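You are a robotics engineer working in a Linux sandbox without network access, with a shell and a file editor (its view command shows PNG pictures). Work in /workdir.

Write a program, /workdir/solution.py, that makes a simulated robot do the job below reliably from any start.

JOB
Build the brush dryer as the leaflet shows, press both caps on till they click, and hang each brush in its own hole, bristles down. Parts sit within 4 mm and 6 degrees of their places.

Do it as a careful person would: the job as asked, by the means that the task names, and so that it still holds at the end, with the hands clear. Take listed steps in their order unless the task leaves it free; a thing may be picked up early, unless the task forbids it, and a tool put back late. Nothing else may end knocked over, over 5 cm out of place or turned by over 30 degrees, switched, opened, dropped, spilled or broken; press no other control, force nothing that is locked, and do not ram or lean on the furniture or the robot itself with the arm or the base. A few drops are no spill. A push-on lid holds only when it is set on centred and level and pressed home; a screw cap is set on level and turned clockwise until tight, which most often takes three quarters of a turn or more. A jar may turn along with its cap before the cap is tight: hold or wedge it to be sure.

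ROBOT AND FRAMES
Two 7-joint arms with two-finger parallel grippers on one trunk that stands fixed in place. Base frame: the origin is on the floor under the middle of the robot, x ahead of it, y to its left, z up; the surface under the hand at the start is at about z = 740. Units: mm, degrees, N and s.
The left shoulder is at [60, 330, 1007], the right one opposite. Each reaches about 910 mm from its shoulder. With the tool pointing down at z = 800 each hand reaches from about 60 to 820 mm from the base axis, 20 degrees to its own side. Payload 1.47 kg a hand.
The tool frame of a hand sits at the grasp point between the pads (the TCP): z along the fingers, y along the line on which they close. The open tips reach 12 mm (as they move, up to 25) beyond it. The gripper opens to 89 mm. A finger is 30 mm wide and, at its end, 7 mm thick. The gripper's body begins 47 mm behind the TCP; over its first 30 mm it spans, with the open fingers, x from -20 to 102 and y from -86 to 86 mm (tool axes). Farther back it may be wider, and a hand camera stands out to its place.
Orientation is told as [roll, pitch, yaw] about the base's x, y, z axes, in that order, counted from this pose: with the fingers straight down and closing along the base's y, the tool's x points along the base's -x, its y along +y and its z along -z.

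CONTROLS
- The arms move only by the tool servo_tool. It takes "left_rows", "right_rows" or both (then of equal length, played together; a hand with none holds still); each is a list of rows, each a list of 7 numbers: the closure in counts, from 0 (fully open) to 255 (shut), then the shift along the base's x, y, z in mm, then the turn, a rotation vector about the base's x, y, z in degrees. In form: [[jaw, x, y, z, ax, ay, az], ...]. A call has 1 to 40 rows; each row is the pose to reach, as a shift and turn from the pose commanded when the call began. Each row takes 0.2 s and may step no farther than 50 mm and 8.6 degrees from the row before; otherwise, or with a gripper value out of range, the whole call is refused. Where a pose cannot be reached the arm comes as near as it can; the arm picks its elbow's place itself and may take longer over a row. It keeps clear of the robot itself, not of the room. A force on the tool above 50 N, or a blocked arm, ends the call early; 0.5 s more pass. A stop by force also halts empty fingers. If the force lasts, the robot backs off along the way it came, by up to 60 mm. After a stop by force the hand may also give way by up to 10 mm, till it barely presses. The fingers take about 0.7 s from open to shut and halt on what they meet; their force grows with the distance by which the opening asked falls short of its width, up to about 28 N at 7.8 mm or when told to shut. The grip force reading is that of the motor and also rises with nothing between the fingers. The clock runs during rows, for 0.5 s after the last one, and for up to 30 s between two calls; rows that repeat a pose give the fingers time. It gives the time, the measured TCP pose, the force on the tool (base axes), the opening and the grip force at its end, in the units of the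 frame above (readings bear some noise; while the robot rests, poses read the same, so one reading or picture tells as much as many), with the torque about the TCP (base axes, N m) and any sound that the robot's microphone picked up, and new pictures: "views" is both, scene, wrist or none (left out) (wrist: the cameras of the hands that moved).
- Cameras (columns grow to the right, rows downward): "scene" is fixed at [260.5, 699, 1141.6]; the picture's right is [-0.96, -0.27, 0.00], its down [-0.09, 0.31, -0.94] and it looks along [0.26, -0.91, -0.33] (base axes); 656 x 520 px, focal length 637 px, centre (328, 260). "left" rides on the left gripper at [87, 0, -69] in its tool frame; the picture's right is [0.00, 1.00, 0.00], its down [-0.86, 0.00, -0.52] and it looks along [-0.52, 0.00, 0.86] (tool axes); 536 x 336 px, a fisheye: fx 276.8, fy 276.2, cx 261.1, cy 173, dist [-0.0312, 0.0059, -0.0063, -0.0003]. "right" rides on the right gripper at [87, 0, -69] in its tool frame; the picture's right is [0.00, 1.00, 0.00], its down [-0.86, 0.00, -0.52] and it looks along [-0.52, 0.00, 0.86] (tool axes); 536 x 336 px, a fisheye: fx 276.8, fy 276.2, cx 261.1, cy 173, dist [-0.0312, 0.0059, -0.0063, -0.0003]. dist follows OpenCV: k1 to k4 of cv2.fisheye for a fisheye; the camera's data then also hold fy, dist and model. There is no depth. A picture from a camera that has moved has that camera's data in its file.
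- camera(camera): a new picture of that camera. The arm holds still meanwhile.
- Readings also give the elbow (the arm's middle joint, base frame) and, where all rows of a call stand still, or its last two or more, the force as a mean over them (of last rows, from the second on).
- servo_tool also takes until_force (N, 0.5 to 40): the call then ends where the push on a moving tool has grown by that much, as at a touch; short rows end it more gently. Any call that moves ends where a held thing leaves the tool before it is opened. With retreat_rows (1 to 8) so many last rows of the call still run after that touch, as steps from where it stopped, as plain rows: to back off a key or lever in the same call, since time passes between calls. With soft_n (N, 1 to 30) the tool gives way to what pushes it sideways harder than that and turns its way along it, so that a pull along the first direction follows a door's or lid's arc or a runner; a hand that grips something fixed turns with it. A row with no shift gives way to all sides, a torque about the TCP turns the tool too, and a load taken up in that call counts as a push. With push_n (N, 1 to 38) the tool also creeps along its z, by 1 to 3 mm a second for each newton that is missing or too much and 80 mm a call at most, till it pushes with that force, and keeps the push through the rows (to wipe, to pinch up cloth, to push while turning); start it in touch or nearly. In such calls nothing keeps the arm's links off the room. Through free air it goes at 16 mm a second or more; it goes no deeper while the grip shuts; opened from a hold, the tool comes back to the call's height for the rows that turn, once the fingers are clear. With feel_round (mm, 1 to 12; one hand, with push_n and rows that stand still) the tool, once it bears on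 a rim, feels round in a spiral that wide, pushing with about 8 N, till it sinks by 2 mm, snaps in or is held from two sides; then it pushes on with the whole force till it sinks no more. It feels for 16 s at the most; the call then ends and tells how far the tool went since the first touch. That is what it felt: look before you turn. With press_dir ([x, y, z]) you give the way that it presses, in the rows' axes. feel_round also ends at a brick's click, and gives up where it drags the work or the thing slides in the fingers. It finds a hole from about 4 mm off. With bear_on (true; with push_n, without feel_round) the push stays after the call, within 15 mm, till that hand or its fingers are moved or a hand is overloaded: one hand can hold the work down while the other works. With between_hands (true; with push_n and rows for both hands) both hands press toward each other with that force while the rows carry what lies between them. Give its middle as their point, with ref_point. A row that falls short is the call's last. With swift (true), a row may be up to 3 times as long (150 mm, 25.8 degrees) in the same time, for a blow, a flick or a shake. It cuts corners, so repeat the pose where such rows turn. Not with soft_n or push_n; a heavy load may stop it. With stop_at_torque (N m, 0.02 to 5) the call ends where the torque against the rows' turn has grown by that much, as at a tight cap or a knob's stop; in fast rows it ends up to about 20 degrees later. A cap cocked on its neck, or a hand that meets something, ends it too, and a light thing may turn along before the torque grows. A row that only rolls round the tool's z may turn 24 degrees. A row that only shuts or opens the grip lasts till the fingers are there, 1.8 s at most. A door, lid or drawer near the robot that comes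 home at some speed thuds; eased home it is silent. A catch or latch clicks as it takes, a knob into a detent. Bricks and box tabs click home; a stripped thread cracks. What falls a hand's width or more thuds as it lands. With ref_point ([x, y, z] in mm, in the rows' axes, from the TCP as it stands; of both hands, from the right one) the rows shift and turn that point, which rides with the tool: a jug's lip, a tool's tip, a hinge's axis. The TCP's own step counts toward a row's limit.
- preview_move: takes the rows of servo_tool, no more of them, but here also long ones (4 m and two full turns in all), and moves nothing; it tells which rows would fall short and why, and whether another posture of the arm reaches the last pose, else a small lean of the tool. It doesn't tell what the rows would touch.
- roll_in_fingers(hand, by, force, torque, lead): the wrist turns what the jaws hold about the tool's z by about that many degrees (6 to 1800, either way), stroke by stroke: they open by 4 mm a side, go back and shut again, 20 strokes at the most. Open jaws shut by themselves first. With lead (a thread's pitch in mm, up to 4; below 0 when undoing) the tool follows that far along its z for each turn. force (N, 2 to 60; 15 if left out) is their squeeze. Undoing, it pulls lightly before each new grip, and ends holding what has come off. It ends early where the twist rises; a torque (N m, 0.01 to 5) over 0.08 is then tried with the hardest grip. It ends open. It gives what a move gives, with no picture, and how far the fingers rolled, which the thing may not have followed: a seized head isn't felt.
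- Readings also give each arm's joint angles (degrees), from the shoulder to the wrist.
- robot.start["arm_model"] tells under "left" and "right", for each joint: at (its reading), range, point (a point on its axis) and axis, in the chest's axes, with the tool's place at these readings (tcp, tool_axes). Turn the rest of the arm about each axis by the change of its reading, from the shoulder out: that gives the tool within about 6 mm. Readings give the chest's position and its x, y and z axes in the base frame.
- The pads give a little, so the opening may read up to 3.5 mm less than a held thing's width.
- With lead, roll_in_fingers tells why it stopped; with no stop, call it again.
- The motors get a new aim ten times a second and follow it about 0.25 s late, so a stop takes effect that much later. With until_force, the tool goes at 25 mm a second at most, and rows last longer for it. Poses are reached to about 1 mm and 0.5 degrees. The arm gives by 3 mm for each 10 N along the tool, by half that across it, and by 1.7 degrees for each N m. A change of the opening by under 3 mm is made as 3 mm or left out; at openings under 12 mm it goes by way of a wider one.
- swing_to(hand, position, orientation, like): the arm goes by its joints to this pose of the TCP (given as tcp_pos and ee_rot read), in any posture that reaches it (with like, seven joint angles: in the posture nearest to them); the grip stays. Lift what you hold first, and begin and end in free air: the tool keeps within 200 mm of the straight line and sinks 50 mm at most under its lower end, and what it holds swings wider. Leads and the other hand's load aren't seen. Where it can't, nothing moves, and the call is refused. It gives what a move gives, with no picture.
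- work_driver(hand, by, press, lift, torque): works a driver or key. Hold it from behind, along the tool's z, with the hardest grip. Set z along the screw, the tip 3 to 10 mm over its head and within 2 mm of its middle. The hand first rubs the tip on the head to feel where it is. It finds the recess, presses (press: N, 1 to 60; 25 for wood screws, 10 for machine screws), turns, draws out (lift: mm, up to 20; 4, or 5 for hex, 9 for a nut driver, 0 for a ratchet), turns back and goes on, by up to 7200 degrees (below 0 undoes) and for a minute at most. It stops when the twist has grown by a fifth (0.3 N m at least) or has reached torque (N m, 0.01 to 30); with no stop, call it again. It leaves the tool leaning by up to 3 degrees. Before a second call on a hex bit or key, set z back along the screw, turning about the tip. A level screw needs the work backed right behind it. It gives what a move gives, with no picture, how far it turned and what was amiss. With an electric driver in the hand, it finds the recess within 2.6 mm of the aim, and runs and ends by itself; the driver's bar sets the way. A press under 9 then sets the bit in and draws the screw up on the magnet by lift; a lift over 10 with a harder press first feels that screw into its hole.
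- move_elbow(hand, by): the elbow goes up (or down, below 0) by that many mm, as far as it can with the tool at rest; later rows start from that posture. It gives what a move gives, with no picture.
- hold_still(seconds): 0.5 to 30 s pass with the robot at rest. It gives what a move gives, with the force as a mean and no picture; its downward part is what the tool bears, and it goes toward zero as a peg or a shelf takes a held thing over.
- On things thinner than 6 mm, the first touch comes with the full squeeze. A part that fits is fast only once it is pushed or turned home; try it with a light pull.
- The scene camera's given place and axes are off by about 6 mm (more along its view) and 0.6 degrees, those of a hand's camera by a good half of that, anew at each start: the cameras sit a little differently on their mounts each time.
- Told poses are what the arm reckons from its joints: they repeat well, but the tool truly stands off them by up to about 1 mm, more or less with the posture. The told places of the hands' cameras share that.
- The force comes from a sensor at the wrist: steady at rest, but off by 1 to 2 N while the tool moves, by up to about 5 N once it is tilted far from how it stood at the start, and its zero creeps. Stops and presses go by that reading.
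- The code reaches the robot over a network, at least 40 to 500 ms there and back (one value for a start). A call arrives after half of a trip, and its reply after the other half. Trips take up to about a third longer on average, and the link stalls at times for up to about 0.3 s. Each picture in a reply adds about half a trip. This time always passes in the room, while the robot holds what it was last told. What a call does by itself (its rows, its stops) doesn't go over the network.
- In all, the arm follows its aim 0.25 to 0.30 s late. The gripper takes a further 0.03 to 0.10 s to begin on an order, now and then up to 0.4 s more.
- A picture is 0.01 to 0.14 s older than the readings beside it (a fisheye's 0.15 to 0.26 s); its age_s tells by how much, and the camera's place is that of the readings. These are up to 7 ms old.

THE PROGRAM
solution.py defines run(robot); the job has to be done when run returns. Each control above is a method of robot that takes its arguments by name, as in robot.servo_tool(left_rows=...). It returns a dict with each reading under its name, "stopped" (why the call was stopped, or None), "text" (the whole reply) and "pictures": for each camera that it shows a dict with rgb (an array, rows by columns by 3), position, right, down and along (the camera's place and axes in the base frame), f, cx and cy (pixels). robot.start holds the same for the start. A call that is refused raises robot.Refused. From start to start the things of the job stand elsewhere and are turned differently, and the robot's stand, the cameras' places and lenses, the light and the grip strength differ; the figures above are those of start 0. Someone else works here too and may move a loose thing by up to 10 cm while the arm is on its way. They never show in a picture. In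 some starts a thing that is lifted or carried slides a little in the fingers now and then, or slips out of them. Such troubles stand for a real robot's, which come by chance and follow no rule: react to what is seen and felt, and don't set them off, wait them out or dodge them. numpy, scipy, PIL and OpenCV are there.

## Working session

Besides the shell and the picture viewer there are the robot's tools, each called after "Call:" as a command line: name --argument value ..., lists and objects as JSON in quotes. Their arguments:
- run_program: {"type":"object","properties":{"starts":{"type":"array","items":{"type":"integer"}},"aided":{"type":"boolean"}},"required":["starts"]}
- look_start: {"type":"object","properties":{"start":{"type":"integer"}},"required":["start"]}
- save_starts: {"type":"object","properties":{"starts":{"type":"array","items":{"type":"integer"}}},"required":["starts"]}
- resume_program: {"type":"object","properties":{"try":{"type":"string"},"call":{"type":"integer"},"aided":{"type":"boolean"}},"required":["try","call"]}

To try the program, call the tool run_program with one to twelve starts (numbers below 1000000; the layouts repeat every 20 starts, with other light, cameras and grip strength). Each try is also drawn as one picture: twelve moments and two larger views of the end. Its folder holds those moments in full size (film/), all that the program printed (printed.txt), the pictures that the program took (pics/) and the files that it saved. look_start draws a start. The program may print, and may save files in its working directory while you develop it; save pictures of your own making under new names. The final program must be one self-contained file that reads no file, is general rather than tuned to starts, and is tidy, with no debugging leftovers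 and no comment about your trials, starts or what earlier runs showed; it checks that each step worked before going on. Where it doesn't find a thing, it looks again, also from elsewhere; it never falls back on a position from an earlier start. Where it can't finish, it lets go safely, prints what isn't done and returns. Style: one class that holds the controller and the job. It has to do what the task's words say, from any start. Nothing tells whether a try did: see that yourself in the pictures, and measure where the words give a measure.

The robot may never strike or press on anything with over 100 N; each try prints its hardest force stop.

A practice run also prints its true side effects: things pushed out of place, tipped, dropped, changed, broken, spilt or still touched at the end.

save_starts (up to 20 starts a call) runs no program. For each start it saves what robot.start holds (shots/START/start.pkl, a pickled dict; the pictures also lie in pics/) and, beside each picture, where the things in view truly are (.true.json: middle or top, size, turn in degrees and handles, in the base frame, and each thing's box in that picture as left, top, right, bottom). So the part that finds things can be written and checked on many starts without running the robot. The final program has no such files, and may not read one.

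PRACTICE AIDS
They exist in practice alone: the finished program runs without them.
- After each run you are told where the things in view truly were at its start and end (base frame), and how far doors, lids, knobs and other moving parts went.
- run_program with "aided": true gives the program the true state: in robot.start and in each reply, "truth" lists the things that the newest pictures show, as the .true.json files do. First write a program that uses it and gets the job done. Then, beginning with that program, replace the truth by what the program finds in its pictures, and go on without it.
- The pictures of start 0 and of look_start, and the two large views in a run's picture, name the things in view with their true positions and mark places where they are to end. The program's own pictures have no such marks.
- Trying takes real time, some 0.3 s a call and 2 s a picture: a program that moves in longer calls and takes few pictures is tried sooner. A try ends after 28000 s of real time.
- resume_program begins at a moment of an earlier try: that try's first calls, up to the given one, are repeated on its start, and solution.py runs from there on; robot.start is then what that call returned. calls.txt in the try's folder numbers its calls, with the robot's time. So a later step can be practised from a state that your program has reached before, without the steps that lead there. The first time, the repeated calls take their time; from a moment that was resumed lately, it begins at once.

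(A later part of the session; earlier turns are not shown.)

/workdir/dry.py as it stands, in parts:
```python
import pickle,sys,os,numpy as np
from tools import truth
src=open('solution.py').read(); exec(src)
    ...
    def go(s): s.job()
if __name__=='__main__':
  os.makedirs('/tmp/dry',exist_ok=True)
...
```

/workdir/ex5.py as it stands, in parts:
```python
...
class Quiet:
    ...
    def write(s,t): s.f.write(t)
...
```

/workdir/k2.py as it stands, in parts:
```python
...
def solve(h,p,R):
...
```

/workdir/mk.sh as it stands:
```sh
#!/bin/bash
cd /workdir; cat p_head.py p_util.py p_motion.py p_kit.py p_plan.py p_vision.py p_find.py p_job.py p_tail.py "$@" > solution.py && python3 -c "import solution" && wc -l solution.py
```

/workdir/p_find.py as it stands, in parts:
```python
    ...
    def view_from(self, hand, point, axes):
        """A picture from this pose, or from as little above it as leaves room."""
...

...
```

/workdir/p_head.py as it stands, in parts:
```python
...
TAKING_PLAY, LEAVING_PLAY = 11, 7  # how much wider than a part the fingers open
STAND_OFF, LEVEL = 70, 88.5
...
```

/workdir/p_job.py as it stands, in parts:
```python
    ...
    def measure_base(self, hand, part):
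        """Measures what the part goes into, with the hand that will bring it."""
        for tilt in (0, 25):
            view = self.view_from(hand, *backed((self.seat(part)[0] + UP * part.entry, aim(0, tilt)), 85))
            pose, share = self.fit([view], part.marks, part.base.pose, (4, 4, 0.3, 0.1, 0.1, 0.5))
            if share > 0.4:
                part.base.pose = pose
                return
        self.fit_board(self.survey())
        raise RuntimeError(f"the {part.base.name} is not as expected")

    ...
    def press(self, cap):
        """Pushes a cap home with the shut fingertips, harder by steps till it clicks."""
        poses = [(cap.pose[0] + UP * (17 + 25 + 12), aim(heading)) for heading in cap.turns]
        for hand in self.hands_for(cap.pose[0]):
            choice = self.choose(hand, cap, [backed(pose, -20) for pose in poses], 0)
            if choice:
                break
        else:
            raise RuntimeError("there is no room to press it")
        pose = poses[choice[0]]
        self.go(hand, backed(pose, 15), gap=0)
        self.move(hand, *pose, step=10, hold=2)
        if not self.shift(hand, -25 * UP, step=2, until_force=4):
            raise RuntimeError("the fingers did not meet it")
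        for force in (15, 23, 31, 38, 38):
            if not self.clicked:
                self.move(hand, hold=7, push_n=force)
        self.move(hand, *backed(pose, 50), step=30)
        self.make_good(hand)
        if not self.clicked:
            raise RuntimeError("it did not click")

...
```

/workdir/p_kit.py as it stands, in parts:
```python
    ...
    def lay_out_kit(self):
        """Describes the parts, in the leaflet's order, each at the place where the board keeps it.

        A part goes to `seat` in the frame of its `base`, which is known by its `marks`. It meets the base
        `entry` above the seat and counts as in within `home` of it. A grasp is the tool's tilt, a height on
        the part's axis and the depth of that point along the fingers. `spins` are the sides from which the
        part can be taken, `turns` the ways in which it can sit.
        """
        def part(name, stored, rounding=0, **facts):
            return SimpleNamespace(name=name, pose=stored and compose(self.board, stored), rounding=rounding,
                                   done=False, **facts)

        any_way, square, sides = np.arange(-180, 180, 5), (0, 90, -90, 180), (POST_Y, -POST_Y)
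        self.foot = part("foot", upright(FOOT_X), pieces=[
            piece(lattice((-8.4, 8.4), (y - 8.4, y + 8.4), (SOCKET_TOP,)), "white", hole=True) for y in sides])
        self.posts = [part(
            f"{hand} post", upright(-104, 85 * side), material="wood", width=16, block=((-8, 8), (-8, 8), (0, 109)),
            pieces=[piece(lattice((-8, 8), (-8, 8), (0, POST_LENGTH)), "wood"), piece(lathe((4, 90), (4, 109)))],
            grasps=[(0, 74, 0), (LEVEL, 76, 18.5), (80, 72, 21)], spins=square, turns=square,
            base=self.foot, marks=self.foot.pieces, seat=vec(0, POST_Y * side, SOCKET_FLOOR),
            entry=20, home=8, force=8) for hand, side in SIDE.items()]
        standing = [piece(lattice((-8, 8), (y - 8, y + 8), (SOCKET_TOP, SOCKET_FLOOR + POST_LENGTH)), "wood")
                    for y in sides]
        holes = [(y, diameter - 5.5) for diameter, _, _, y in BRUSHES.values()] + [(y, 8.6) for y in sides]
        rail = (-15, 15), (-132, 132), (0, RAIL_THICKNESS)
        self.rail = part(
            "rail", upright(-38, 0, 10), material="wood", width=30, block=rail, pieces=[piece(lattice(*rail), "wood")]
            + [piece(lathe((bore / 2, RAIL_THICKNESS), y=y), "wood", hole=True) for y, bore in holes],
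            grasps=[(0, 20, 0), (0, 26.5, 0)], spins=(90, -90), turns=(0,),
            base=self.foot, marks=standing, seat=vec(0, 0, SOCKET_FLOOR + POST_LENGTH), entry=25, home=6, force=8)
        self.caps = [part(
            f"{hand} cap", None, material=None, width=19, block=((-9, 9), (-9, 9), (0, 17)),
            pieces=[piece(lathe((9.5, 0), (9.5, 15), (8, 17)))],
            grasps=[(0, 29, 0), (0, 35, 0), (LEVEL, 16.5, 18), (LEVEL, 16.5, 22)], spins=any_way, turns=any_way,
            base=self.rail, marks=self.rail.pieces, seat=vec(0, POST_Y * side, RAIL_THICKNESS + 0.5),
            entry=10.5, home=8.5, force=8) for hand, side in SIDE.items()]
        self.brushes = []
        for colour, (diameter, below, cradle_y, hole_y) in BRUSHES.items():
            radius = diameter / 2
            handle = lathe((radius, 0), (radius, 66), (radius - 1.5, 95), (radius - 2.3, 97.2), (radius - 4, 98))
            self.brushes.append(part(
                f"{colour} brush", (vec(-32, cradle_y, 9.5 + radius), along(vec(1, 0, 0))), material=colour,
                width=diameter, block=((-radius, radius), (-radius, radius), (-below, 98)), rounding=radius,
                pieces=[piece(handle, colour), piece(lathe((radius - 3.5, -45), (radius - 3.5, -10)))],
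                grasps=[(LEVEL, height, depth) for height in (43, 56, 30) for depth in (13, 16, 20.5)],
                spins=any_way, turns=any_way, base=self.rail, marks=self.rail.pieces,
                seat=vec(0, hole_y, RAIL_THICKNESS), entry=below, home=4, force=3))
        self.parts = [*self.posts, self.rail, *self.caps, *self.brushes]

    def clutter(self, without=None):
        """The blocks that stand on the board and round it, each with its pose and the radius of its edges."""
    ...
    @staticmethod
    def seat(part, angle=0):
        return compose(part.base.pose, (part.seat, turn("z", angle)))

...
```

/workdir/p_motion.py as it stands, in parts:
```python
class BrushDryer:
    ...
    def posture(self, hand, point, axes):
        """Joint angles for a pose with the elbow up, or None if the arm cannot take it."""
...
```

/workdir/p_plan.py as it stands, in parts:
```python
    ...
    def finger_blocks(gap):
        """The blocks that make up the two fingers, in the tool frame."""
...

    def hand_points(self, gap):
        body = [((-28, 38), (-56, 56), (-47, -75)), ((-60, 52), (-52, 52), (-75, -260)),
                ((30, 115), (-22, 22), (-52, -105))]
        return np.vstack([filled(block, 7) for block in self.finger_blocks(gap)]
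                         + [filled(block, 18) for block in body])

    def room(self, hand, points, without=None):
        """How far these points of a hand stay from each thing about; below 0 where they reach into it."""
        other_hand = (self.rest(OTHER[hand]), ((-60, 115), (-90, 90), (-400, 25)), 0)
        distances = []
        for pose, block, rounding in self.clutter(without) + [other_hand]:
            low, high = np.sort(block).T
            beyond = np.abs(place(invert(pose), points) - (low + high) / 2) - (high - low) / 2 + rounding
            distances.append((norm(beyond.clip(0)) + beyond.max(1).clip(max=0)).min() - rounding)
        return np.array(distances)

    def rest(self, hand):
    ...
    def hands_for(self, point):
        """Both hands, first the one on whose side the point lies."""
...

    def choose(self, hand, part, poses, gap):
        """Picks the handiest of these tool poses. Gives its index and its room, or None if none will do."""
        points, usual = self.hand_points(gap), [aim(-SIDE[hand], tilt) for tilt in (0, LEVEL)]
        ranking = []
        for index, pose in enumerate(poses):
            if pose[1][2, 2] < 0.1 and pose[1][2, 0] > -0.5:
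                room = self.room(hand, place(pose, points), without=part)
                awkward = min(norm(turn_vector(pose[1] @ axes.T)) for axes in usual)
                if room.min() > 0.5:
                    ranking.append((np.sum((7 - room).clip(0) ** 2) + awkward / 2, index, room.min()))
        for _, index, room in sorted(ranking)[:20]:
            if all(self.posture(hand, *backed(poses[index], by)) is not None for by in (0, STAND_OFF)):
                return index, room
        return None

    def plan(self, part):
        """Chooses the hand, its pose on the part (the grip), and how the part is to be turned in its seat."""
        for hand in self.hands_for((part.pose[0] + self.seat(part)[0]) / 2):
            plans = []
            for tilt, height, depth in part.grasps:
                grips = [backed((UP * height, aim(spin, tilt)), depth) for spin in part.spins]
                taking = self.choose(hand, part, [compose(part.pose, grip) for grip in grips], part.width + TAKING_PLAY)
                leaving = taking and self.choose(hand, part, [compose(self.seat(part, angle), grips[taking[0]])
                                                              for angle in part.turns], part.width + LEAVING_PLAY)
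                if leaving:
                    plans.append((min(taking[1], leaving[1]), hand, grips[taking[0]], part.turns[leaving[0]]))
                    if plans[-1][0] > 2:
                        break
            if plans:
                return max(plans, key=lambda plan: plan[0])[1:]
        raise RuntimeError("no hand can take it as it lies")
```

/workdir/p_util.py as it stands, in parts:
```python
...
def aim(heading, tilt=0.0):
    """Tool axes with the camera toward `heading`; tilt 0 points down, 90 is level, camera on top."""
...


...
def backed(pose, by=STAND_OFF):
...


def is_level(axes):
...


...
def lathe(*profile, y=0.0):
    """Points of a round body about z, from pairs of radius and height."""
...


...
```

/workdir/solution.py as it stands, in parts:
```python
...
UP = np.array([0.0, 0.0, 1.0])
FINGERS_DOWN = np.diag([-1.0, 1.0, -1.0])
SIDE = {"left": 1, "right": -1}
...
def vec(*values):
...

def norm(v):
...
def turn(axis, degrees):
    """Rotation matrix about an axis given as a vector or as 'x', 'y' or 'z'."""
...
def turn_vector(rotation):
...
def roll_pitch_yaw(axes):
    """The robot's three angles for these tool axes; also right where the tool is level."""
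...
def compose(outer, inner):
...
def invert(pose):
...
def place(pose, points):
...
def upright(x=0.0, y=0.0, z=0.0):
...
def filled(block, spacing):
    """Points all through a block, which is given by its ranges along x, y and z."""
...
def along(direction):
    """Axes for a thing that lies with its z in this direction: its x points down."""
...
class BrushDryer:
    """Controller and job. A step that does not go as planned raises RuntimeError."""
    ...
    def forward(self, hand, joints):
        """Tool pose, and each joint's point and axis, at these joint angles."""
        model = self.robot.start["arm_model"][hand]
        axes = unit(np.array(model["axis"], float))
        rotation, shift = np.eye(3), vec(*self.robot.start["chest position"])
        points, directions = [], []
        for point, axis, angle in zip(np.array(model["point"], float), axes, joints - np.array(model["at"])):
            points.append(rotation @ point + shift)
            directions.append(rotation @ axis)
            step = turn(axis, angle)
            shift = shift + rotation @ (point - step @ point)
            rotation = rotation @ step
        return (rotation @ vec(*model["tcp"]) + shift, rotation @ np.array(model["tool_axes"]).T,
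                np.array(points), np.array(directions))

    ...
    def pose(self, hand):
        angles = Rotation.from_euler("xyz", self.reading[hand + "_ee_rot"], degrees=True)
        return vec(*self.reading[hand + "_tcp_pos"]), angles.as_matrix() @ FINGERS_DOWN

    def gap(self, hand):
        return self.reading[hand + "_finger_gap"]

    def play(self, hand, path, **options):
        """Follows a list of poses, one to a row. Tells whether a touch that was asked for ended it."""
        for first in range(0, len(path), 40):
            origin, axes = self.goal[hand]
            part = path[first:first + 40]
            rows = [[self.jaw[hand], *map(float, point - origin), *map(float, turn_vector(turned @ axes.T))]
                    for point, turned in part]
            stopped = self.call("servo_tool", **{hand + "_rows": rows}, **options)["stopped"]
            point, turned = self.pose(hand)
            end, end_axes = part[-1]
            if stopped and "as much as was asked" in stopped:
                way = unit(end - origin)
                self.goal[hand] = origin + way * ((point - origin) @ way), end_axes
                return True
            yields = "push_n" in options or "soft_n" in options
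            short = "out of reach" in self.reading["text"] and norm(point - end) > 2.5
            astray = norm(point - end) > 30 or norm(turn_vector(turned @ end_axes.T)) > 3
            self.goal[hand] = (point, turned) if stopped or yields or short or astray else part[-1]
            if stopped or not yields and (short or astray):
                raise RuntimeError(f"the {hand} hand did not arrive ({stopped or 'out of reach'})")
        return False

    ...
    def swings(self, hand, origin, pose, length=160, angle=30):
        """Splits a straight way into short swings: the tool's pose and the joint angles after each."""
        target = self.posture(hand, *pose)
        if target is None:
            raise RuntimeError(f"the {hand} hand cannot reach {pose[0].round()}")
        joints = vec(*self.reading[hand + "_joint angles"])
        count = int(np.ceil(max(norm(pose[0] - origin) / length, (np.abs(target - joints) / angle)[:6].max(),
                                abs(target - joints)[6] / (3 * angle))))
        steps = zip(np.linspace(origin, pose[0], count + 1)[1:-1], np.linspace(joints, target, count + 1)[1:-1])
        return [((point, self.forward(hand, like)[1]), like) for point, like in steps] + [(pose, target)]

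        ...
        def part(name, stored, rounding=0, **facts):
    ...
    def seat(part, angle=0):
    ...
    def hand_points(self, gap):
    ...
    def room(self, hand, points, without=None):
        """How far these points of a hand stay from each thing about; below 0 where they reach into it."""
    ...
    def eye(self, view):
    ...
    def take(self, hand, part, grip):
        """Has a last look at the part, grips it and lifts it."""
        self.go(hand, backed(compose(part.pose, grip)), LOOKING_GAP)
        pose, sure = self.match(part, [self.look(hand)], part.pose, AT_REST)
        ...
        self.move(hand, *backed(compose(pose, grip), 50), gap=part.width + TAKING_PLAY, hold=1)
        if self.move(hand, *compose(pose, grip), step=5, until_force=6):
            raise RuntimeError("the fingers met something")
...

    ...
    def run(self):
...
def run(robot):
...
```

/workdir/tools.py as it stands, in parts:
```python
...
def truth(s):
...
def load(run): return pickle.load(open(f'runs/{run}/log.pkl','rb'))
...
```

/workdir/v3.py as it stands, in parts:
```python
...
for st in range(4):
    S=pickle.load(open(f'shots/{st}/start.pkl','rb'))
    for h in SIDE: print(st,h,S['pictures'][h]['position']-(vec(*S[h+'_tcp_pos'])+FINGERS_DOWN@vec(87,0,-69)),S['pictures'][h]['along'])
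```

```bash
cd /workdir && cat > dry2.py <<'E'
import pickle,sys,os,time,numpy as np
from tools import truth
exec(open('solution.py').read().split('\nimport pickle')[0])
np.set_printoptions(linewidth=200,suppress=True,precision=1)
class Fake:
    class Refused(Exception): pass
    def __init__(f,st):
        f.start=pickle.load(open(f'shots/{st}/start.pkl','rb')); f.T=truth(st)
        f.k=BrushDryer.__new__(BrushDryer); f.k.robot=f
        f.q={h:vec(*f.start[h+'_joint angles']) for h in SIDE}; f.tr=[]; f.tag='start'; f.gap={h:88.8 for h in SIDE}; f.calls=0; f.pics=0; f.s=None
    def rep(f,**k):
        f.calls+=1
        r=dict(stopped=None,text='',time=0,pictures={c:None for c in('left','right','scene')}); r.update(k)
        for h in SIDE:
            p,A,P,D=f.k.forward(h,f.q[h]); r[h+'_tcp_pos']=p.tolist(); r[h+'_ee_rot']=roll_pitch_yaw(A); r[h+'_joint angles']=f.q[h].tolist(); r[h+'_finger_gap']=f.gap[h]
        return r
    def note(f,h,dq,kind):
        p,A,P,D=f.k.forward(h,f.q[h]); s=f.s; c=99
        if kind=='swing' and s.parts:
            pts=s.hand_points(f.gap[h])
            if s.held: pts=np.vstack([pts,place(invert(s.held.grip),filled(s.held.part.block,8))])
            c=s.room(h,place((p,A),pts))[:-1].min()
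        f.tr.append((h,f.tag,f.q[h].copy(),P[3],p,A,dq,c,bool(s.held)))
    def ik(f,h,q,p,A,n):
        lim=np.array(f.start['arm_model'][h]['range'])
        for _ in range(n):
            r,ra,P,D=f.k.forward(h,q); e=np.r_[p-r,300*np.radians(turn_vector(A@ra.T))]
            if norm(e)<.02: break
            J=np.vstack([np.cross(D,r-P).T,300*D.T]); d=np.degrees(J.T@np.linalg.solve(J@J.T+10*np.eye(6),e)); q=np.clip(q+d*min(1,8/np.abs(d).max()),lim[:,0],lim[:,1])
        return q
    def servo_tool(f,left_rows=None,right_rows=None,**k):
        h='left' if left_rows else 'right'; p0,A0,_,_=f.k.forward(h,f.q[h]); rows=left_rows or right_rows; s=f.s; stop=None
        f.gap[h]=88.8*(1-rows[-1][0]/255)
        if rows[-1][0]==255 and f.taking: f.gap[h]=f.taking.width
        if k.get('until_force') in(3,4,8): rows=rows[:-3]; stop='as much as was asked'
        last=np.zeros(7)
        for row in rows:
            assert norm((vec(*row)-last)[1:4])<=50 and norm((vec(*row)-last)[4:])<=8.6; last=vec(*row)
            w=vec(*row[4:]); q0=f.q[h]; f.q[h]=f.ik(h,q0,p0+row[1:4],turn(w,norm(w))@A0,8); f.note(h,np.abs(f.q[h]-q0).max(),'row')
        return f.rep(stopped=stop,text='snap' if 'push_n' in k else '')
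    def swing_to(f,hand,position,orientation,like):
        h=hand; q=f.ik(h,vec(*like),vec(*position),Rotation.from_euler('xyz',orientation,degrees=True).as_matrix()@FINGERS_DOWN,20); q0=f.q[h]
        for t in (.33,.66,1): f.q[h]=q0+(q-q0)*t; f.note(h,0,'swing')
        return f.rep()
    def hold_still(f,seconds): return f.rep()
class Dry(BrushDryer):
    def view_of(s,c,p): return SimpleNamespace(camera=c)
    def look(s,c): s.robot.pics+=1; s.robot.calls+=2; return SimpleNamespace(camera=c)
    def rough_board(s,v):
        b=[t for t in s.robot.T if 'board' in t['name']][0]['centre']; return upright(b[0],b[1],748)
    def fit(s,v,p,g,*a,**k): return g,1
    def shading(s,*a): return 1
    def caps_true(s):
        c=[]
        for t in s.robot.T:
            if 'cap' in t['name'] and all(norm(vec(*t['centre'])-vec(*u['centre']))>5 for u in c): c.append(t)
        return c
    def spots(s,part,v): return [(vec(*t['centre'])-8.5*UP,None) for t in s.caps_true()]
    def match(s,part,v,g,*a):
        if part in s.caps and g[0][2]<800:
            t=min(s.caps_true(),key=lambda t:norm(vec(*t['centre'])-g[0])); A=np.eye(3)
            if t['tilt']>45: A=along(turn('z',t['yaw']-90)[:,0])
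            return (vec(*t['centre'])-8.5*A[:,2],A),1
        return g,1
    def plan(s,part):
        t=time.time(); s.robot.tag=part.name; h,g,a=super().plan(part); P=compose(part.pose,g); Q=compose(s.seat(part,a),g)
        def ht(A): return int(round(np.degrees(np.arctan2(A[0,1],-A[1,1])))),int(round(np.degrees(np.arccos(-A[2,2].clip(-1,1)))))
        s.out.append(f"{part.name[:3]}:{h[0]}{ht(P[1])}{ht(Q[1])}{g[0][2]:.0f}/{norm(g[0][:2]):.0f}".replace(' ','')); s.robot.taking=part; return h,g,a
    def press(s,cap): s.robot.taking=None; super().press(cap)
if __name__=='__main__':
  for st in map(int,sys.argv[1:]):
    t0=time.time(); f=Fake(st); e=Dry(f); f.s=e; f.taking=None; e.out=[]; e.run(); tr=f.tr; by=e.board[0][1]
    R=[t for t in tr if t[0]=='right']; a=min(R,key=lambda t:t[3][1]); c=max(tr,key=lambda t:t[6])
    lim=np.array(f.start['arm_model']['left']['range']); mg=lambda t:np.minimum(t[2]-lim[:,0],lim[:,1]-t[2]); d=min(tr,key=lambda t:mg(t).min()); g=min(tr,key=lambda t:t[7]); z=max([t for t in tr if t[8]],key=lambda t:t[4][2])
    print(st,e.board[0][:2],f'elbow y {a[3][1]-by:.0f} ({a[1]}) dq {c[6]:.0f} ({c[1]}) margin {mg(d).min():.0f} j{mg(d).argmin()+1} ({d[1]}) clear {g[7]:.0f} ({g[1]}) top {z[4][2]:.0f} ({z[1]}) calls {f.calls} pics {f.pics} cpu {time.time()-t0:.0f}'); print('  ',*e.out)
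E
export OMP_NUM_THREADS=1 OPENBLAS_NUM_THREADS=1; python dry2.py 0 2 > /tmp/a.txt 2>&1 & python dry2.py 9 18 >/tmp/b.txt 2>&1; wait; cat /tmp/a.txt /tmp/b.txt
```

```text
left cap: there is no room to press it
left cap: there is no room to press it
left cap: there is no room to press it
left cap: there is no room to press it
Not done: left cap, right cap, pink brush, black brush, teal brush, red brush, purple brush, yellow brush
0 [518. -55.] elbow y -287 (left post) dq 4 (left cap) margin 25 j4 (rail) clear 8 (rail) top 912 (left cap) calls 201 pics 38 cpu 10
   lef:l(0,0)(0,0)74/0 rig:r(0,0)(0,0)74/0 rai:r(90,0)(90,0)20/0 lef:l(0,0)(0,0)29/0
left cap: no hand can take it as it lies
left cap: no hand can take it as it lies
left cap: no hand can take it as it lies
left cap: no hand can take it as it lies
Not done: left cap, right cap, pink brush, black brush, teal brush, red brush, purple brush, yellow brush
2 [568.  45.] elbow y -457 (start) dq 3 (left post) margin 19 j4 (rail) clear 8 (rail) top 903 (rail) calls 188 pics 34 cpu 13
   lef:l(0,0)(0,0)74/0 rig:r(0,0)(0,0)74/0 rai:l(-90,0)(-90,0)20/0
left cap: there is no room to press it
left cap: there is no room to press it
left cap: there is no room to press it
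left cap: there is no room to press it
Not done: left cap, right cap, pink brush, black brush, teal brush, red brush, purple brush, yellow brush
9 [568.  45.] elbow y -476 (start) dq 4 (left cap) margin 5 j7 (left cap) clear 8 (rail) top 903 (rail) calls 215 pics 38 cpu 11
   lef:l(0,0)(0,0)74/0 rig:r(0,0)(0,0)74/0 rai:l(-90,0)(-90,0)20/0 lef:l(-179,2)(5,88)17/22
left cap: there is no room to press it
left cap: there is no room to press it
left cap: there is no room to press it
left cap: there is no room to press it
Not done: left cap, right cap, pink brush, black brush, teal brush, red brush, purple brush, yellow brush
18 [468.  -5.] elbow y -447 (start) dq 5 (left cap) margin 9 j4 (rail) clear 7 (rail) top 912 (left cap) calls 207 pics 38 cpu 10
   lef:l(0,0)(0,0)74/0 rig:r(0,0)(0,0)74/0 rai:r(90,0)(90,0)20/0 lef:l(0,0)(0,0)29/0
```

```bash
cd /workdir && sed -i 's/backed(pose, -20) for pose in poses/backed(pose, -12) for pose in poses/' p_job.py && ./mk.sh && python - <<'E'
from tools import truth
for s in (2,9,18):
    T=truth(s); b=[t for t in T if 'board' in t['name']][0]['centre']
    print(s,b,[([t['centre'][i]-b[i] for i in range(2)],t['centre'][2],t['yaw'],t['tilt']) for t in T if 'cap' in t['name']])
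E
export OMP_NUM_THREADS=1 OPENBLAS_NUM_THREADS=1; python dry2.py 0 7 > /tmp/a.txt 2>&1 & python dry2.py 9 18 >/tmp/b.txt 2>&1; wait; cat /tmp/a.txt /tmp/b.txt
```

```text
943 solution.py
2 [568.0, 45.0, 756.0] [([-164.0, -169.0], 749.0, -84.0, 0), ([-159.0, 199.0], 749.0, 92.0, 90)]
9 [568.0, 45.0, 756.0] [([-158.0, 220.0], 749.0, -89.0, 90), ([-121.0, -142.0], 756.0, 75.0, 0)]
18 [468.0, -5.0, 756.0] [([-133.0, 218.0], 756.0, 120.0, 0), ([-155.0, -202.0], 749.0, -90.0, 90)]
teal brush: the left hand cannot reach [ 573.  -38. 1097.]
The dryer is built and all brushes hang in it.
0 [518. -55.] elbow y -287 (left post) dq 5 (purple brush) margin 3 j7 (red brush) clear 6 (right cap) top 1006 (teal brush) calls 436 pics 65 cpu 26
   lef:l(0,0)(0,0)74/0 rig:r(0,0)(0,0)74/0 rai:r(90,0)(90,0)20/0 lef:l(0,0)(0,0)29/0 rig:r(-25,0)(0,0)29/0 pin:r(0,5)(0,88)43/13 bla:l(0,2)(45,88)43/16 tea:l(0,20)(15,88)43/16 tea:l(0,20)(15,88)43/16 red:r(0,2)(10,88)43/13 pur:l(0,2)(20,88)43/13 yel:r(0,25)(0,88)44/20
The dryer is built and all brushes hang in it.
7 [418.  95.] elbow y -482 (start) dq 6 (purple brush) margin 8 j7 (red brush) clear 7 (rail) top 1007 (teal brush) calls 420 pics 62 cpu 25
   lef:l(0,0)(0,0)74/0 rig:r(0,0)(0,0)74/0 rai:l(-90,0)(-90,0)20/0 lef:l(0,0)(0,0)35/0 rig:r(0,0)(0,0)29/0 pin:r(0,5)(0,88)43/13 bla:l(0,2)(45,89)43/16 tea:l(0,20)(15,88)43/16 red:r(0,2)(20,88)43/13 pur:l(0,2)(20,88)43/13 yel:r(0,25)(0,88)44/20
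pink brush: the right hand cannot reach [ 623.  133. 1007.]
pink brush: the right hand cannot reach [ 623.  133. 1007.]
pink brush: the right hand cannot reach [ 623.  133. 1007.]
pink brush: the right hand cannot reach [ 623.  133. 1007.]
Not done: pink brush
9 [568.  45.] elbow y -476 (start) dq 7 (left cap) margin 4 j7 (red brush) clear 8 (rail) top 1081 (purple brush) calls 460 pics 67 cpu 28
   lef:l(0,0)(0,0)74/0 rig:r(0,0)(0,0)74/0 rai:l(-90,0)(-90,0)20/0 lef:l(-179,2)(5,88)17/22 rig:r(0,0)(0,0)29/0 pin:r(0,5)(0,88)43/13 pin:r(0,5)(0,88)43/13 pin:r(0,5)(0,88)43/13 pin:r(0,5)(0,88)43/13 bla:l(0,2)(0,88)43/13 tea:l(0,20)(15,88)43/16 red:r(0,2)(20,88)43/13 pur:l(0,2)(20,88)43/13 yel:r(0,20)(0,88)44/20
The dryer is built and all brushes hang in it.
18 [468.  -5.] elbow y -447 (start) dq 8 (right cap) margin 4 j7 (red brush) clear 7 (rail) top 1006 (teal brush) calls 426 pics 62 cpu 25
   lef:l(0,0)(0,0)74/0 rig:r(0,0)(0,0)74/0 rai:r(90,0)(90,0)20/0 lef:l(0,0)(0,0)29/0 rig:r(-180,2)(-5,88)17/22 pin:r(0,5)(0,88)43/13 bla:l(0,2)(45,88)43/16 tea:l(0,20)(15,88)43/16 red:r(0,2)(15,88)43/13 pur:l(0,2)(20,88)43/13 yel:r(0,25)(0,88)44/20
```

```bash
cd /workdir && python - <<'E'
s=open('p_plan.py').read()
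s=s.replace('''        body = [((-28, 38), (-56, 56), (-47, -75)), ((-60, 52), (-52, 52), (-75, -260)),
                ((30, 115), (-22, 22), (-52, -105))]
        return np.vstack([filled(block, 7) for block in self.finger_blocks(gap)]
                         + [filled(block, 18) for block in body])
''','''        """Points all over a hand, in the tool frame: fingers, body, side box, camera and wrist."""
        body = [((-24, 34), (-54, 54), (-47, -75)), ((-60, 0), (-35, 35), (-75, -125)),
                ((30, 115), (-20, 20), (-54, -105))]
        return np.vstack([*(filled(block, 7) for block in self.finger_blocks(gap)), *(filled(b, 15) for b in body),
                          lathe(*product((30, 50), range(-75, -270, -15)))])
''')
s=s.replace('''        points, usual = self.hand_points(gap), [aim(-SIDE[hand], tilt) for tilt in (0, LEVEL)]
        ranking = []
        for index, pose in enumerate(poses):
            if pose[1][2, 2] < 0.1 and pose[1][2, 0] > -0.5:
                room = self.room(hand, place(pose, points), without=part)
                awkward = min(norm(turn_vector(pose[1] @ axes.T)) for axes in usual)
                if room.min() > 0.5:
                    ranking.append((np.sum((7 - room).clip(0) ** 2) + awkward / 2, index, room.min()))
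''','''        points, ranking = self.hand_points(gap), []
        for index, pose in enumerate(poses):
            if pose[1][2, 2] < 0.1 and pose[1][2, 0] > -0.5:
                room = self.room(hand, place(pose, points), without=part)
                usual, weight = (aim(0, LEVEL), 1.0) if is_level(pose[1]) else (aim(-SIDE[hand]), 0.2)
                if room.min() > 0.5:
                    cost = np.sum((6 - room).clip(0) ** 2) + weight * norm(turn_vector(pose[1] @ usual.T))
                    ranking.append((cost, index, room.min()))
''')
s=s.replace('''                leaving = taking and self.choose(hand, part, [compose(self.seat(part, angle), grips[taking[0]])
                                                              for angle in part.turns], part.width + LEAVING_PLAY)
''','''                leaving = taking and self.choose(
                    hand, part, [compose(self.seat(part, angle, part.home - 2), grips[taking[0]])
                                 for angle in part.turns], part.width + LEAVING_PLAY)
''').replace('if plans[-1][0] > 2:','if plans[-1][0] > 1.8:')
open('p_plan.py','w').write(s)
s=open('p_kit.py').read()
s=s.replace('''    def seat(part, angle=0):
        return compose(part.base.pose, (part.seat, turn("z", angle)))''','''    def seat(part, angle=0, raised=0):
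        return compose(part.base.pose, (part.seat + UP * raised, turn("z", angle)))''')
s=s.replace('''grasps=[(0, 29, 0), (0, 35, 0), (LEVEL, 16.5, 18), (LEVEL, 16.5, 22)], spins=any_way, turns=any_way,
            base''','''grasps=[(0, 29, 0), (0, 35, 0), *((LEVEL, height, 18.5) for height in (16.5, 13, 9.5))],
            spins=any_way, turns=any_way, base''')
open('p_kit.py','w').write(s)
s=open('p_job.py').read()
s=s.replace('''        for tilt in (0, 25):
            view = self.view_from(hand, *backed((self.seat(part)[0] + UP * part.entry, aim(0, tilt)), 85))
            pose, share = self.fit([view], part.marks, part.base.pose, (4, 4, 0.3, 0.1, 0.1, 0.5))
            if share > 0.4:
                part.base.pose = pose
                return
''','''        for tilt in (20, 35, 50) if part in self.brushes else (0, 20, 35):
            with suppress(RuntimeError):
                view = self.view_from(hand, *backed((self.seat(part, raised=part.entry)[0], aim(0, tilt)), 85))
                pose, share = self.fit([view], part.marks, part.base.pose, (4, 4, 0.3, 0.1, 0.1, 0.5))
                if share > 0.4:
                    part.base.pose = pose
                    return
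''')
open('p_job.py','w').write(s)
E
./mk.sh; export OMP_NUM_THREADS=1 OPENBLAS_NUM_THREADS=1; python dry2.py 0 7 2 > /tmp/a.txt 2>&1 & python dry2.py 9 18 >/tmp/b.txt 2>&1; wait; cat /tmp/a.txt /tmp/b.txt
```

```text
946 solution.py
The dryer is built and all brushes hang in it.
0 [518. -55.] elbow y -287 (left post) dq 5 (black brush) margin 3 j7 (red brush) clear 6 (right cap) top 1100 (black brush) calls 420 pics 62 cpu 25
   lef:l(0,0)(0,0)74/0 rig:r(0,0)(0,0)74/0 rai:r(90,0)(90,0)20/0 lef:l(0,0)(0,0)29/0 rig:r(-25,0)(0,0)29/0 pin:r(0,5)(0,88)43/13 bla:l(0,2)(55,88)43/13 tea:l(0,20)(15,88)43/16 red:r(0,2)(10,88)43/13 pur:l(0,2)(0,88)43/13 yel:r(0,20)(0,88)44/20
The dryer is built and all brushes hang in it.
7 [418.  95.] elbow y -482 (start) dq 7 (yellow brush) margin 10 j7 (purple brush) clear 7 (rail) top 1080 (black brush) calls 420 pics 62 cpu 27
   lef:l(0,0)(0,0)74/0 rig:r(0,0)(0,0)74/0 rai:l(-90,0)(-90,0)20/0 lef:l(0,0)(0,0)35/0 rig:r(0,0)(0,0)29/0 pin:r(0,5)(0,88)43/13 bla:l(0,2)(55,89)43/13 tea:l(0,20)(15,88)43/16 red:r(0,2)(15,88)43/13 pur:l(0,2)(0,88)43/13 yel:r(0,20)(0,88)44/20
The dryer is built and all brushes hang in it.
2 [568.  45.] elbow y -457 (start) dq 6 (left cap) margin 4 j7 (left cap) clear 8 (rail) top 1100 (black brush) calls 444 pics 62 cpu 28
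   lef:l(0,0)(0,0)74/0 rig:r(0,0)(0,0)74/0 rai:l(-90,0)(-90,0)20/0 lef:l(2,2)(5,88)10/18 rig:r(0,0)(0,0)29/0 pin:r(0,5)(0,88)43/13 bla:l(0,2)(55,88)43/13 tea:l(0,20)(15,88)43/16 red:r(0,2)(15,88)43/13 pur:l(0,2)(0,88)43/13 yel:r(0,20)(0,88)44/20
The dryer is built and all brushes hang in it.
9 [568.  45.] elbow y -476 (start) dq 6 (left cap) margin 5 j7 (left cap) clear 8 (rail) top 1100 (black brush) calls 440 pics 62 cpu 27
   lef:l(0,0)(0,0)74/0 rig:r(0,0)(0,0)74/0 rai:l(-90,0)(-90,0)20/0 lef:l(-179,2)(5,88)17/18 rig:r(0,0)(0,0)29/0 pin:r(0,5)(0,88)43/13 bla:l(0,2)(55,88)43/13 tea:l(0,20)(15,88)43/16 red:r(0,2)(15,88)43/13 pur:l(0,2)(0,88)43/13 yel:r(0,20)(0,88)44/20
The dryer is built and all brushes hang in it.
18 [468.  -5.] elbow y -447 (start) dq 8 (right cap) margin 4 j7 (red brush) clear 7 (rail) top 1100 (black brush) calls 428 pics 62 cpu 26
   lef:l(0,0)(0,0)74/0 rig:r(0,0)(0,0)74/0 rai:r(90,0)(90,0)20/0 lef:l(0,0)(0,0)29/0 rig:r(-180,2)(-5,88)17/18 pin:r(0,5)(0,88)43/13 bla:l(0,2)(55,88)43/13 tea:l(0,20)(15,88)43/16 red:r(0,2)(15,88)43/13 pur:l(0,2)(0,88)43/13 yel:r(0,20)(0,88)44/20
```

```bash
cd /workdir && python - <<'E'
s=open('p_plan.py').read()
a=s.index('    def choose(')
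s=s[:a]+'''    def choose(self, hand, part, poses, gap):
        """Picks the handiest of these tool poses. Gives its cost and its index, or None if none will do."""
        points, ranking = self.hand_points(gap), []
        for index, pose in enumerate(poses):
            level = is_level(pose[1])
            awkward = norm(turn_vector(pose[1] @ (aim(0, LEVEL) if level else aim(-SIDE[hand])).T))
            if not level or awkward < 30:
                room = self.room(hand, place(pose, points), without=part)
                if room.min() > 0.5:
                    ranking.append((np.sum((6 - room).clip(0) ** 2) + awkward * (1.0 if level else 0.2), index))
        return next((choice for choice in sorted(ranking)[:20] if all(
            self.posture(hand, *backed(poses[choice[1]], by)) is not None for by in (0, STAND_OFF))), None)

    def plan(self, part):
        """Chooses the hand, its pose on the part (the grip), and how the part is to be turned in its seat."""
        for hand in self.hands_for((part.pose[0] + self.seat(part)[0]) / 2):
            best = np.inf, None, None
            for handicap, tilt, height, depth in part.grasps:
                grips = [backed((UP * height, aim(spin, tilt)), depth) for spin in part.spins]
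                taking = handicap < best[0] and self.choose(
                    hand, part, [compose(part.pose, grip) for grip in grips], part.width + TAKING_PLAY)
                leaving = taking and handicap + taking[0] < best[0] and self.choose(
                    hand, part, [compose(self.seat(part, angle, part.home - 2), grips[taking[1]])
                                 for angle in part.turns], part.width + LEAVING_PLAY)
                if leaving and handicap + taking[0] + leaving[0] < best[0]:
                    best = handicap + taking[0] + leaving[0], grips[taking[1]], part.turns[leaving[1]]
            if best[1]:
                return hand, *best[1:]
        raise RuntimeError("no hand can take it as it lies")
'''
s=s.replace('''        distances = []
        for pose, block, rounding in self.clutter(without) + [other_hand]:
            low, high = np.sort(block).T
            beyond = np.abs(place(invert(pose), points) - (low + high) / 2) - (high - low) / 2 + rounding
            distances.append((norm(beyond.clip(0)) + beyond.max(1).clip(max=0)).min() - rounding)
        return np.array(distances)
''','''        distances = []
        for (point, axes), block, rounding in self.clutter(without) + [other_hand]:
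            low, high = np.sort(block).T[..., None]
            beyond = np.abs(axes.T @ (points - point).T - (low + high) / 2) - (high - low) / 2 + rounding
            distances.append(np.min(np.sqrt((beyond.clip(0) ** 2).sum(0)) + beyond.max(0).clip(max=0)) - rounding)
        return np.array(distances)
''')
open('p_plan.py','w').write(s)
s=open('p_kit.py').read()
s=s.replace('grasps=[(0, 74, 0), (LEVEL, 76, 18.5), (80, 72, 21)]','grasps=[(0, 0, 74, 0), (30, LEVEL, 76, 18.5), (50, 80, 72, 21)]')
s=s.replace('grasps=[(0, 20, 0), (0, 26.5, 0)]','grasps=[(0, 0, 20, 0), (30, 0, 26.5, 0)]')
s=s.replace('''grasps=[(0, 29, 0), (0, 35, 0), *((LEVEL, height, 18.5) for height in (16.5, 13, 9.5))],''','''grasps=[(0, 0, 29, 0), (40, 0, 35, 0), (0, LEVEL, 16.5, 18), (20, LEVEL, 13, 18), (40, LEVEL, 9.5, 18)],''')
s=s.replace('''grasps=[(LEVEL, height, depth) for height in (43, 56, 30) for depth in (13, 16, 20.5)],''','''grasps=[(off + shallow, LEVEL, height, depth) for off, height in ((0, 43), (10, 37), (40, 58))
                        for shallow, depth in ((0, 13), (4, 16), (40, 20.5))],''')
s=s.replace('''A grasp is the tool's tilt, a height on
        the part's axis and the depth of that point along the fingers.''','''A grasp is a handicap, the tool's tilt,
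        a height on the part's axis and the depth of that point along the fingers.''')
open('p_kit.py','w').write(s)
E
./mk.sh; export OMP_NUM_THREADS=1 OPENBLAS_NUM_THREADS=1; python dry2.py 0 7 2 1 3 4 5 6 8 10 > /tmp/a.txt 2>&1 & python dry2.py 9 18 11 12 13 14 15 16 17 19 >/tmp/b.txt 2>&1; wait; cat /tmp/a.txt /tmp/b.txt | grep -v "^The dryer" | sed 's/lef:l(0,0)(0,0)74.0 rig:r(0,0)(0,0)74.0//; s/ brush//g'
```

```text
944 solution.py
Traceback (most recent call last):
  File "/workdir/dry2.py", line 72, in <module>
    t0=time.time(); f=Fake(st); e=Dry(f); f.s=e; f.taking=None; e.out=[]; e.run(); tr=f.tr; by=e.board[0][1]
                                                                          ~~~~~^^
  File "<string>", line 933, in run
  File "<string>", line 926, in build
  File "<string>", line 916, in attach
  File "/workdir/dry2.py", line 69, in press
    def press(s,cap): s.robot.taking=None; super().press(cap)
                                           ~~~~~~~~~~~~~^^^^^
  File "<string>", line 876, in press
TypeError: list indices must be integers or slices, not numpy.float64
Traceback (most recent call last):
  File "/workdir/dry2.py", line 72, in <module>
    t0=time.time(); f=Fake(st); e=Dry(f); f.s=e; f.taking=None; e.out=[]; e.run(); tr=f.tr; by=e.board[0][1]
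                                                                          ~~~~~^^
  File "<string>", line 933, in run
  File "<string>", line 926, in build
  File "<string>", line 916, in attach
  File "/workdir/dry2.py", line 69, in press
    def press(s,cap): s.robot.taking=None; super().press(cap)
                                           ~~~~~~~~~~~~~^^^^^
  File "<string>", line 876, in press
TypeError: list indices must be integers or slices, not numpy.float64
```

```bash
cd /workdir && sed -i 's/poses\[choice\[0\]\]/poses[choice[1]]/' p_job.py && cat > dry.sh <<'E'
export OMP_NUM_THREADS=1 OPENBLAS_NUM_THREADS=1
python dry2.py $1 > /tmp/a.txt 2>&1 & python dry2.py $2 >/tmp/b.txt 2>&1; wait; cat /tmp/a.txt /tmp/b.txt | grep -v "^The dryer" | sed 's/lef:l(0,0)(0,0)74.0 rig:r(0,0)(0,0)74.0//; s/ brush//g'
E
./mk.sh; bash dry.sh "0 7 2 1 3 4 5 6 8 10" "9 18 11 12 13 14 15 16 17 19"
```

```text
944 solution.py
0 [518. -55.] elbow y -287 (left post) dq 4 (teal) margin 3 j7 (red) clear 6 (right cap) top 1006 (teal) calls 419 pics 62 cpu 12
    rai:r(90,0)(90,0)20/0 lef:l(0,0)(0,0)29/0 rig:r(-25,0)(0,0)29/0 pin:r(0,5)(0,88)43/13 bla:l(0,2)(15,88)43/16 tea:l(0,20)(15,88)43/16 red:r(0,2)(10,88)43/16 pur:l(0,2)(5,88)43/16 yel:r(0,20)(0,88)44/20
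7 [418.  95.] elbow y -482 (start) dq 6 (purple) margin 9 j7 (black) clear 7 (rail) top 1007 (teal) calls 418 pics 62 cpu 12
    rai:l(-90,0)(-90,0)20/0 lef:l(0,0)(0,0)29/0 rig:r(0,0)(0,0)29/0 pin:r(0,5)(0,88)43/13 bla:l(0,2)(15,88)43/16 tea:l(0,20)(15,88)43/16 red:r(0,2)(10,88)43/16 pur:l(0,2)(5,88)43/16 yel:r(0,20)(0,88)44/20
2 [568.  45.] elbow y -457 (start) dq 6 (left cap) margin 4 j7 (left cap) clear 8 (rail) top 989 (teal) calls 442 pics 62 cpu 12
    rai:l(-90,0)(-90,0)20/0 lef:l(2,2)(5,88)10/18 rig:r(0,0)(0,0)29/0 pin:r(0,5)(0,88)43/13 bla:l(0,2)(15,88)43/16 tea:l(0,20)(15,88)43/16 red:r(0,2)(10,88)43/16 pur:l(0,2)(5,88)43/16 yel:r(0,20)(0,88)44/20
1 [468. -55.] elbow y -367 (left cap) dq 5 (right cap) margin 3 j7 (red) clear 7 (rail) top 1005 (teal) calls 423 pics 62 cpu 12
    rai:r(90,0)(90,0)20/0 lef:l(0,0)(0,0)29/0 rig:r(0,0)(0,0)29/0 pin:r(0,5)(0,88)43/13 bla:l(0,2)(15,88)43/16 tea:l(0,20)(15,88)43/16 red:r(0,2)(10,88)43/16 pur:l(0,2)(5,88)43/16 yel:r(0,20)(0,88)44/20
3 [568.  -5.] elbow y -492 (start) dq 4 (teal) margin 7 j7 (red) clear 7 (rail) top 1007 (teal) calls 429 pics 62 cpu 12
    rai:r(90,0)(90,0)20/0 lef:l(0,0)(0,0)29/0 rig:r(0,0)(0,0)29/0 pin:r(0,5)(0,88)43/13 bla:l(0,2)(15,88)43/16 tea:l(0,20)(15,88)43/16 red:r(0,2)(10,88)43/16 pur:l(0,2)(5,88)43/16 yel:r(0,20)(0,88)44/20
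4 [468. -55.] elbow y -433 (start) dq 5 (teal) margin 3 j7 (red) clear 7 (rail) top 1005 (teal) calls 421 pics 62 cpu 12
    rai:r(90,0)(90,0)20/0 lef:l(0,0)(0,0)29/0 rig:r(0,0)(0,0)29/0 pin:r(0,5)(0,89)43/13 bla:l(0,2)(15,88)43/16 tea:l(0,20)(15,88)43/16 red:r(0,2)(10,88)43/16 pur:l(0,2)(5,89)43/16 yel:r(0,20)(0,89)44/20
5 [ 618. -105.] elbow y -240 (yellow) dq 8 (left cap) margin 3 j7 (yellow) clear 8 (rail) top 987 (teal) calls 443 pics 62 cpu 13
    rai:r(90,0)(90,0)20/0 lef:l(0,0)(0,0)29/0 rig:r(0,0)(0,0)29/0 pin:r(0,5)(0,88)43/13 bla:l(0,2)(15,88)43/16 tea:l(0,20)(15,88)43/16 red:r(0,2)(5,88)43/16 pur:l(0,2)(5,88)43/16 yel:r(0,20)(0,88)44/20
6 [518.  45.] elbow y -480 (start) dq 4 (teal) margin 10 j7 (red) clear 8 (rail) top 1007 (teal) calls 429 pics 62 cpu 13
    rai:l(-90,0)(-90,0)20/0 lef:l(85,0)(0,0)29/0 rig:r(0,0)(0,0)29/0 pin:r(0,5)(0,88)43/13 bla:l(0,2)(15,88)43/16 tea:l(0,20)(15,88)43/16 red:r(0,2)(10,88)43/16 pur:l(0,2)(5,88)43/16 yel:r(0,20)(0,88)44/20
8 [518. -55.] elbow y -433 (start) dq 4 (right cap) margin 3 j7 (red) clear 8 (rail) top 1006 (teal) calls 418 pics 62 cpu 13
    rai:r(90,0)(90,0)20/0 lef:l(0,0)(0,0)29/0 rig:r(0,0)(0,0)29/0 pin:r(0,5)(0,88)43/13 bla:l(0,2)(15,88)43/16 tea:l(0,20)(15,88)43/16 red:r(0,2)(10,88)43/16 pur:l(0,2)(5,88)43/16 yel:r(0,20)(0,88)44/20
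10 [568.  -5.] elbow y -436 (start) dq 4 (teal) margin 7 j7 (red) clear 7 (rail) top 1007 (teal) calls 429 pics 62 cpu 13
    rai:r(90,0)(90,0)20/0 lef:l(0,0)(0,0)29/0 rig:r(0,0)(0,0)29/0 pin:r(0,5)(0,88)43/13 bla:l(0,2)(15,88)43/16 tea:l(0,20)(15,88)43/16 red:r(0,2)(10,88)43/16 pur:l(0,2)(5,88)43/16 yel:r(0,20)(0,88)44/20
9 [568.  45.] elbow y -476 (start) dq 6 (left cap) margin 5 j7 (left cap) clear 8 (rail) top 989 (teal) calls 438 pics 62 cpu 13
    rai:l(-90,0)(-90,0)20/0 lef:l(-179,2)(5,88)17/18 rig:r(0,0)(0,0)29/0 pin:r(0,5)(0,88)43/13 bla:l(0,2)(15,88)43/16 tea:l(0,20)(15,88)43/16 red:r(0,2)(10,88)43/16 pur:l(0,2)(5,88)43/16 yel:r(0,20)(0,88)44/20
18 [468.  -5.] elbow y -447 (start) dq 8 (right cap) margin 4 j7 (right cap) clear 7 (rail) top 1006 (teal) calls 427 pics 62 cpu 12
    rai:r(90,0)(90,0)20/0 lef:l(0,0)(0,0)29/0 rig:r(-180,2)(-5,88)17/18 pin:r(0,5)(0,88)43/13 bla:l(0,2)(15,88)43/16 tea:l(0,20)(15,88)43/16 red:r(0,2)(10,88)43/16 pur:l(0,2)(5,88)43/16 yel:r(0,20)(0,88)44/20
11 [468. -55.] elbow y -429 (start) dq 5 (teal) margin 3 j7 (red) clear 7 (rail) top 1005 (teal) calls 421 pics 62 cpu 12
    rai:r(90,0)(90,0)20/0 lef:l(0,0)(0,0)29/0 rig:r(0,0)(0,0)29/0 pin:r(0,5)(0,88)43/13 bla:l(0,2)(15,88)43/16 tea:l(0,20)(15,88)43/16 red:r(0,2)(10,88)43/16 pur:l(0,2)(5,88)43/16 yel:r(0,20)(0,88)44/20
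12 [518. -55.] elbow y -401 (start) dq 4 (teal) margin 3 j7 (red) clear 8 (rail) top 1006 (teal) calls 424 pics 62 cpu 12
    rai:r(90,0)(90,0)20/0 lef:l(0,0)(0,0)29/0 rig:r(0,0)(0,0)29/0 pin:r(0,5)(0,88)43/13 bla:l(0,2)(15,88)43/16 tea:l(0,20)(15,88)43/16 red:r(0,2)(10,88)43/16 pur:l(0,2)(5,88)43/16 yel:r(0,20)(0,88)44/20
13 [518.  95.] elbow y -496 (start) dq 5 (black) margin 12 j7 (black) clear 8 (rail) top 1008 (teal) calls 421 pics 62 cpu 12
    rai:l(-90,0)(-90,0)20/0 lef:l(0,0)(0,0)29/0 rig:r(0,0)(0,0)29/0 pin:r(0,5)(0,88)43/13 bla:l(0,2)(15,88)43/16 tea:l(0,20)(15,88)43/16 red:r(0,2)(10,88)43/16 pur:l(0,2)(5,88)43/16 yel:r(0,20)(0,88)44/20
14 [468. -55.] elbow y -313 (left cap) dq 5 (teal) margin 3 j7 (red) clear 7 (rail) top 1005 (teal) calls 419 pics 62 cpu 12
    rai:r(90,0)(90,0)20/0 lef:l(0,0)(0,0)29/0 rig:r(0,0)(0,0)29/0 pin:r(0,5)(0,88)43/13 bla:l(0,2)(15,88)43/16 tea:l(0,20)(15,88)43/16 red:r(0,2)(10,88)43/16 pur:l(0,2)(5,88)43/16 yel:r(0,20)(0,88)44/20
15 [468.  -5.] elbow y -475 (start) dq 5 (teal) margin 7 j7 (red) clear 7 (rail) top 1006 (teal) calls 426 pics 62 cpu 12
    rai:r(90,0)(90,0)20/0 lef:r(5,0)(0,0)29/0 rig:r(0,0)(0,0)29/0 pin:r(0,5)(0,88)43/13 bla:l(0,2)(15,88)43/16 tea:l(0,20)(15,88)43/16 red:r(0,2)(10,88)43/16 pur:l(0,2)(5,88)43/16 yel:r(0,20)(0,88)44/20
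16 [518.  45.] elbow y -498 (start) dq 4 (teal) margin 10 j7 (red) clear 8 (rail) top 1007 (teal) calls 431 pics 62 cpu 15
    rai:l(-90,0)(-90,0)20/0 lef:l(0,0)(0,0)29/0 rig:r(0,0)(0,0)29/0 pin:r(0,5)(0,88)43/13 bla:l(0,2)(15,88)43/16 tea:l(0,20)(15,88)43/16 red:r(0,2)(10,88)43/16 pur:l(0,2)(5,88)43/16 yel:r(0,20)(0,88)44/20
17 [468.  -5.] elbow y -451 (start) dq 5 (teal) margin 7 j7 (red) clear 7 (rail) top 1006 (teal) calls 423 pics 62 cpu 13
    rai:r(90,0)(90,0)20/0 lef:l(45,0)(0,0)29/0 rig:r(0,0)(0,0)29/0 pin:r(0,5)(0,88)43/13 bla:l(0,2)(15,88)43/16 tea:l(0,20)(15,88)43/16 red:r(0,2)(10,88)43/16 pur:l(0,2)(5,88)43/16 yel:r(0,20)(0,88)44/20
19 [568.  45.] elbow y -470 (start) dq 4 (purple) margin 11 j7 (red) clear 8 (rail) top 989 (teal) calls 430 pics 62 cpu 13
    rai:l(-90,0)(-90,0)20/0 lef:l(0,0)(0,0)29/0 rig:r(0,0)(0,0)29/0 pin:r(0,5)(0,88)43/13 bla:l(0,2)(15,88)43/16 tea:l(0,20)(15,88)43/16 red:r(0,2)(10,88)43/16 pur:l(0,2)(5,88)43/16 yel:r(0,20)(0,88)44/20
```

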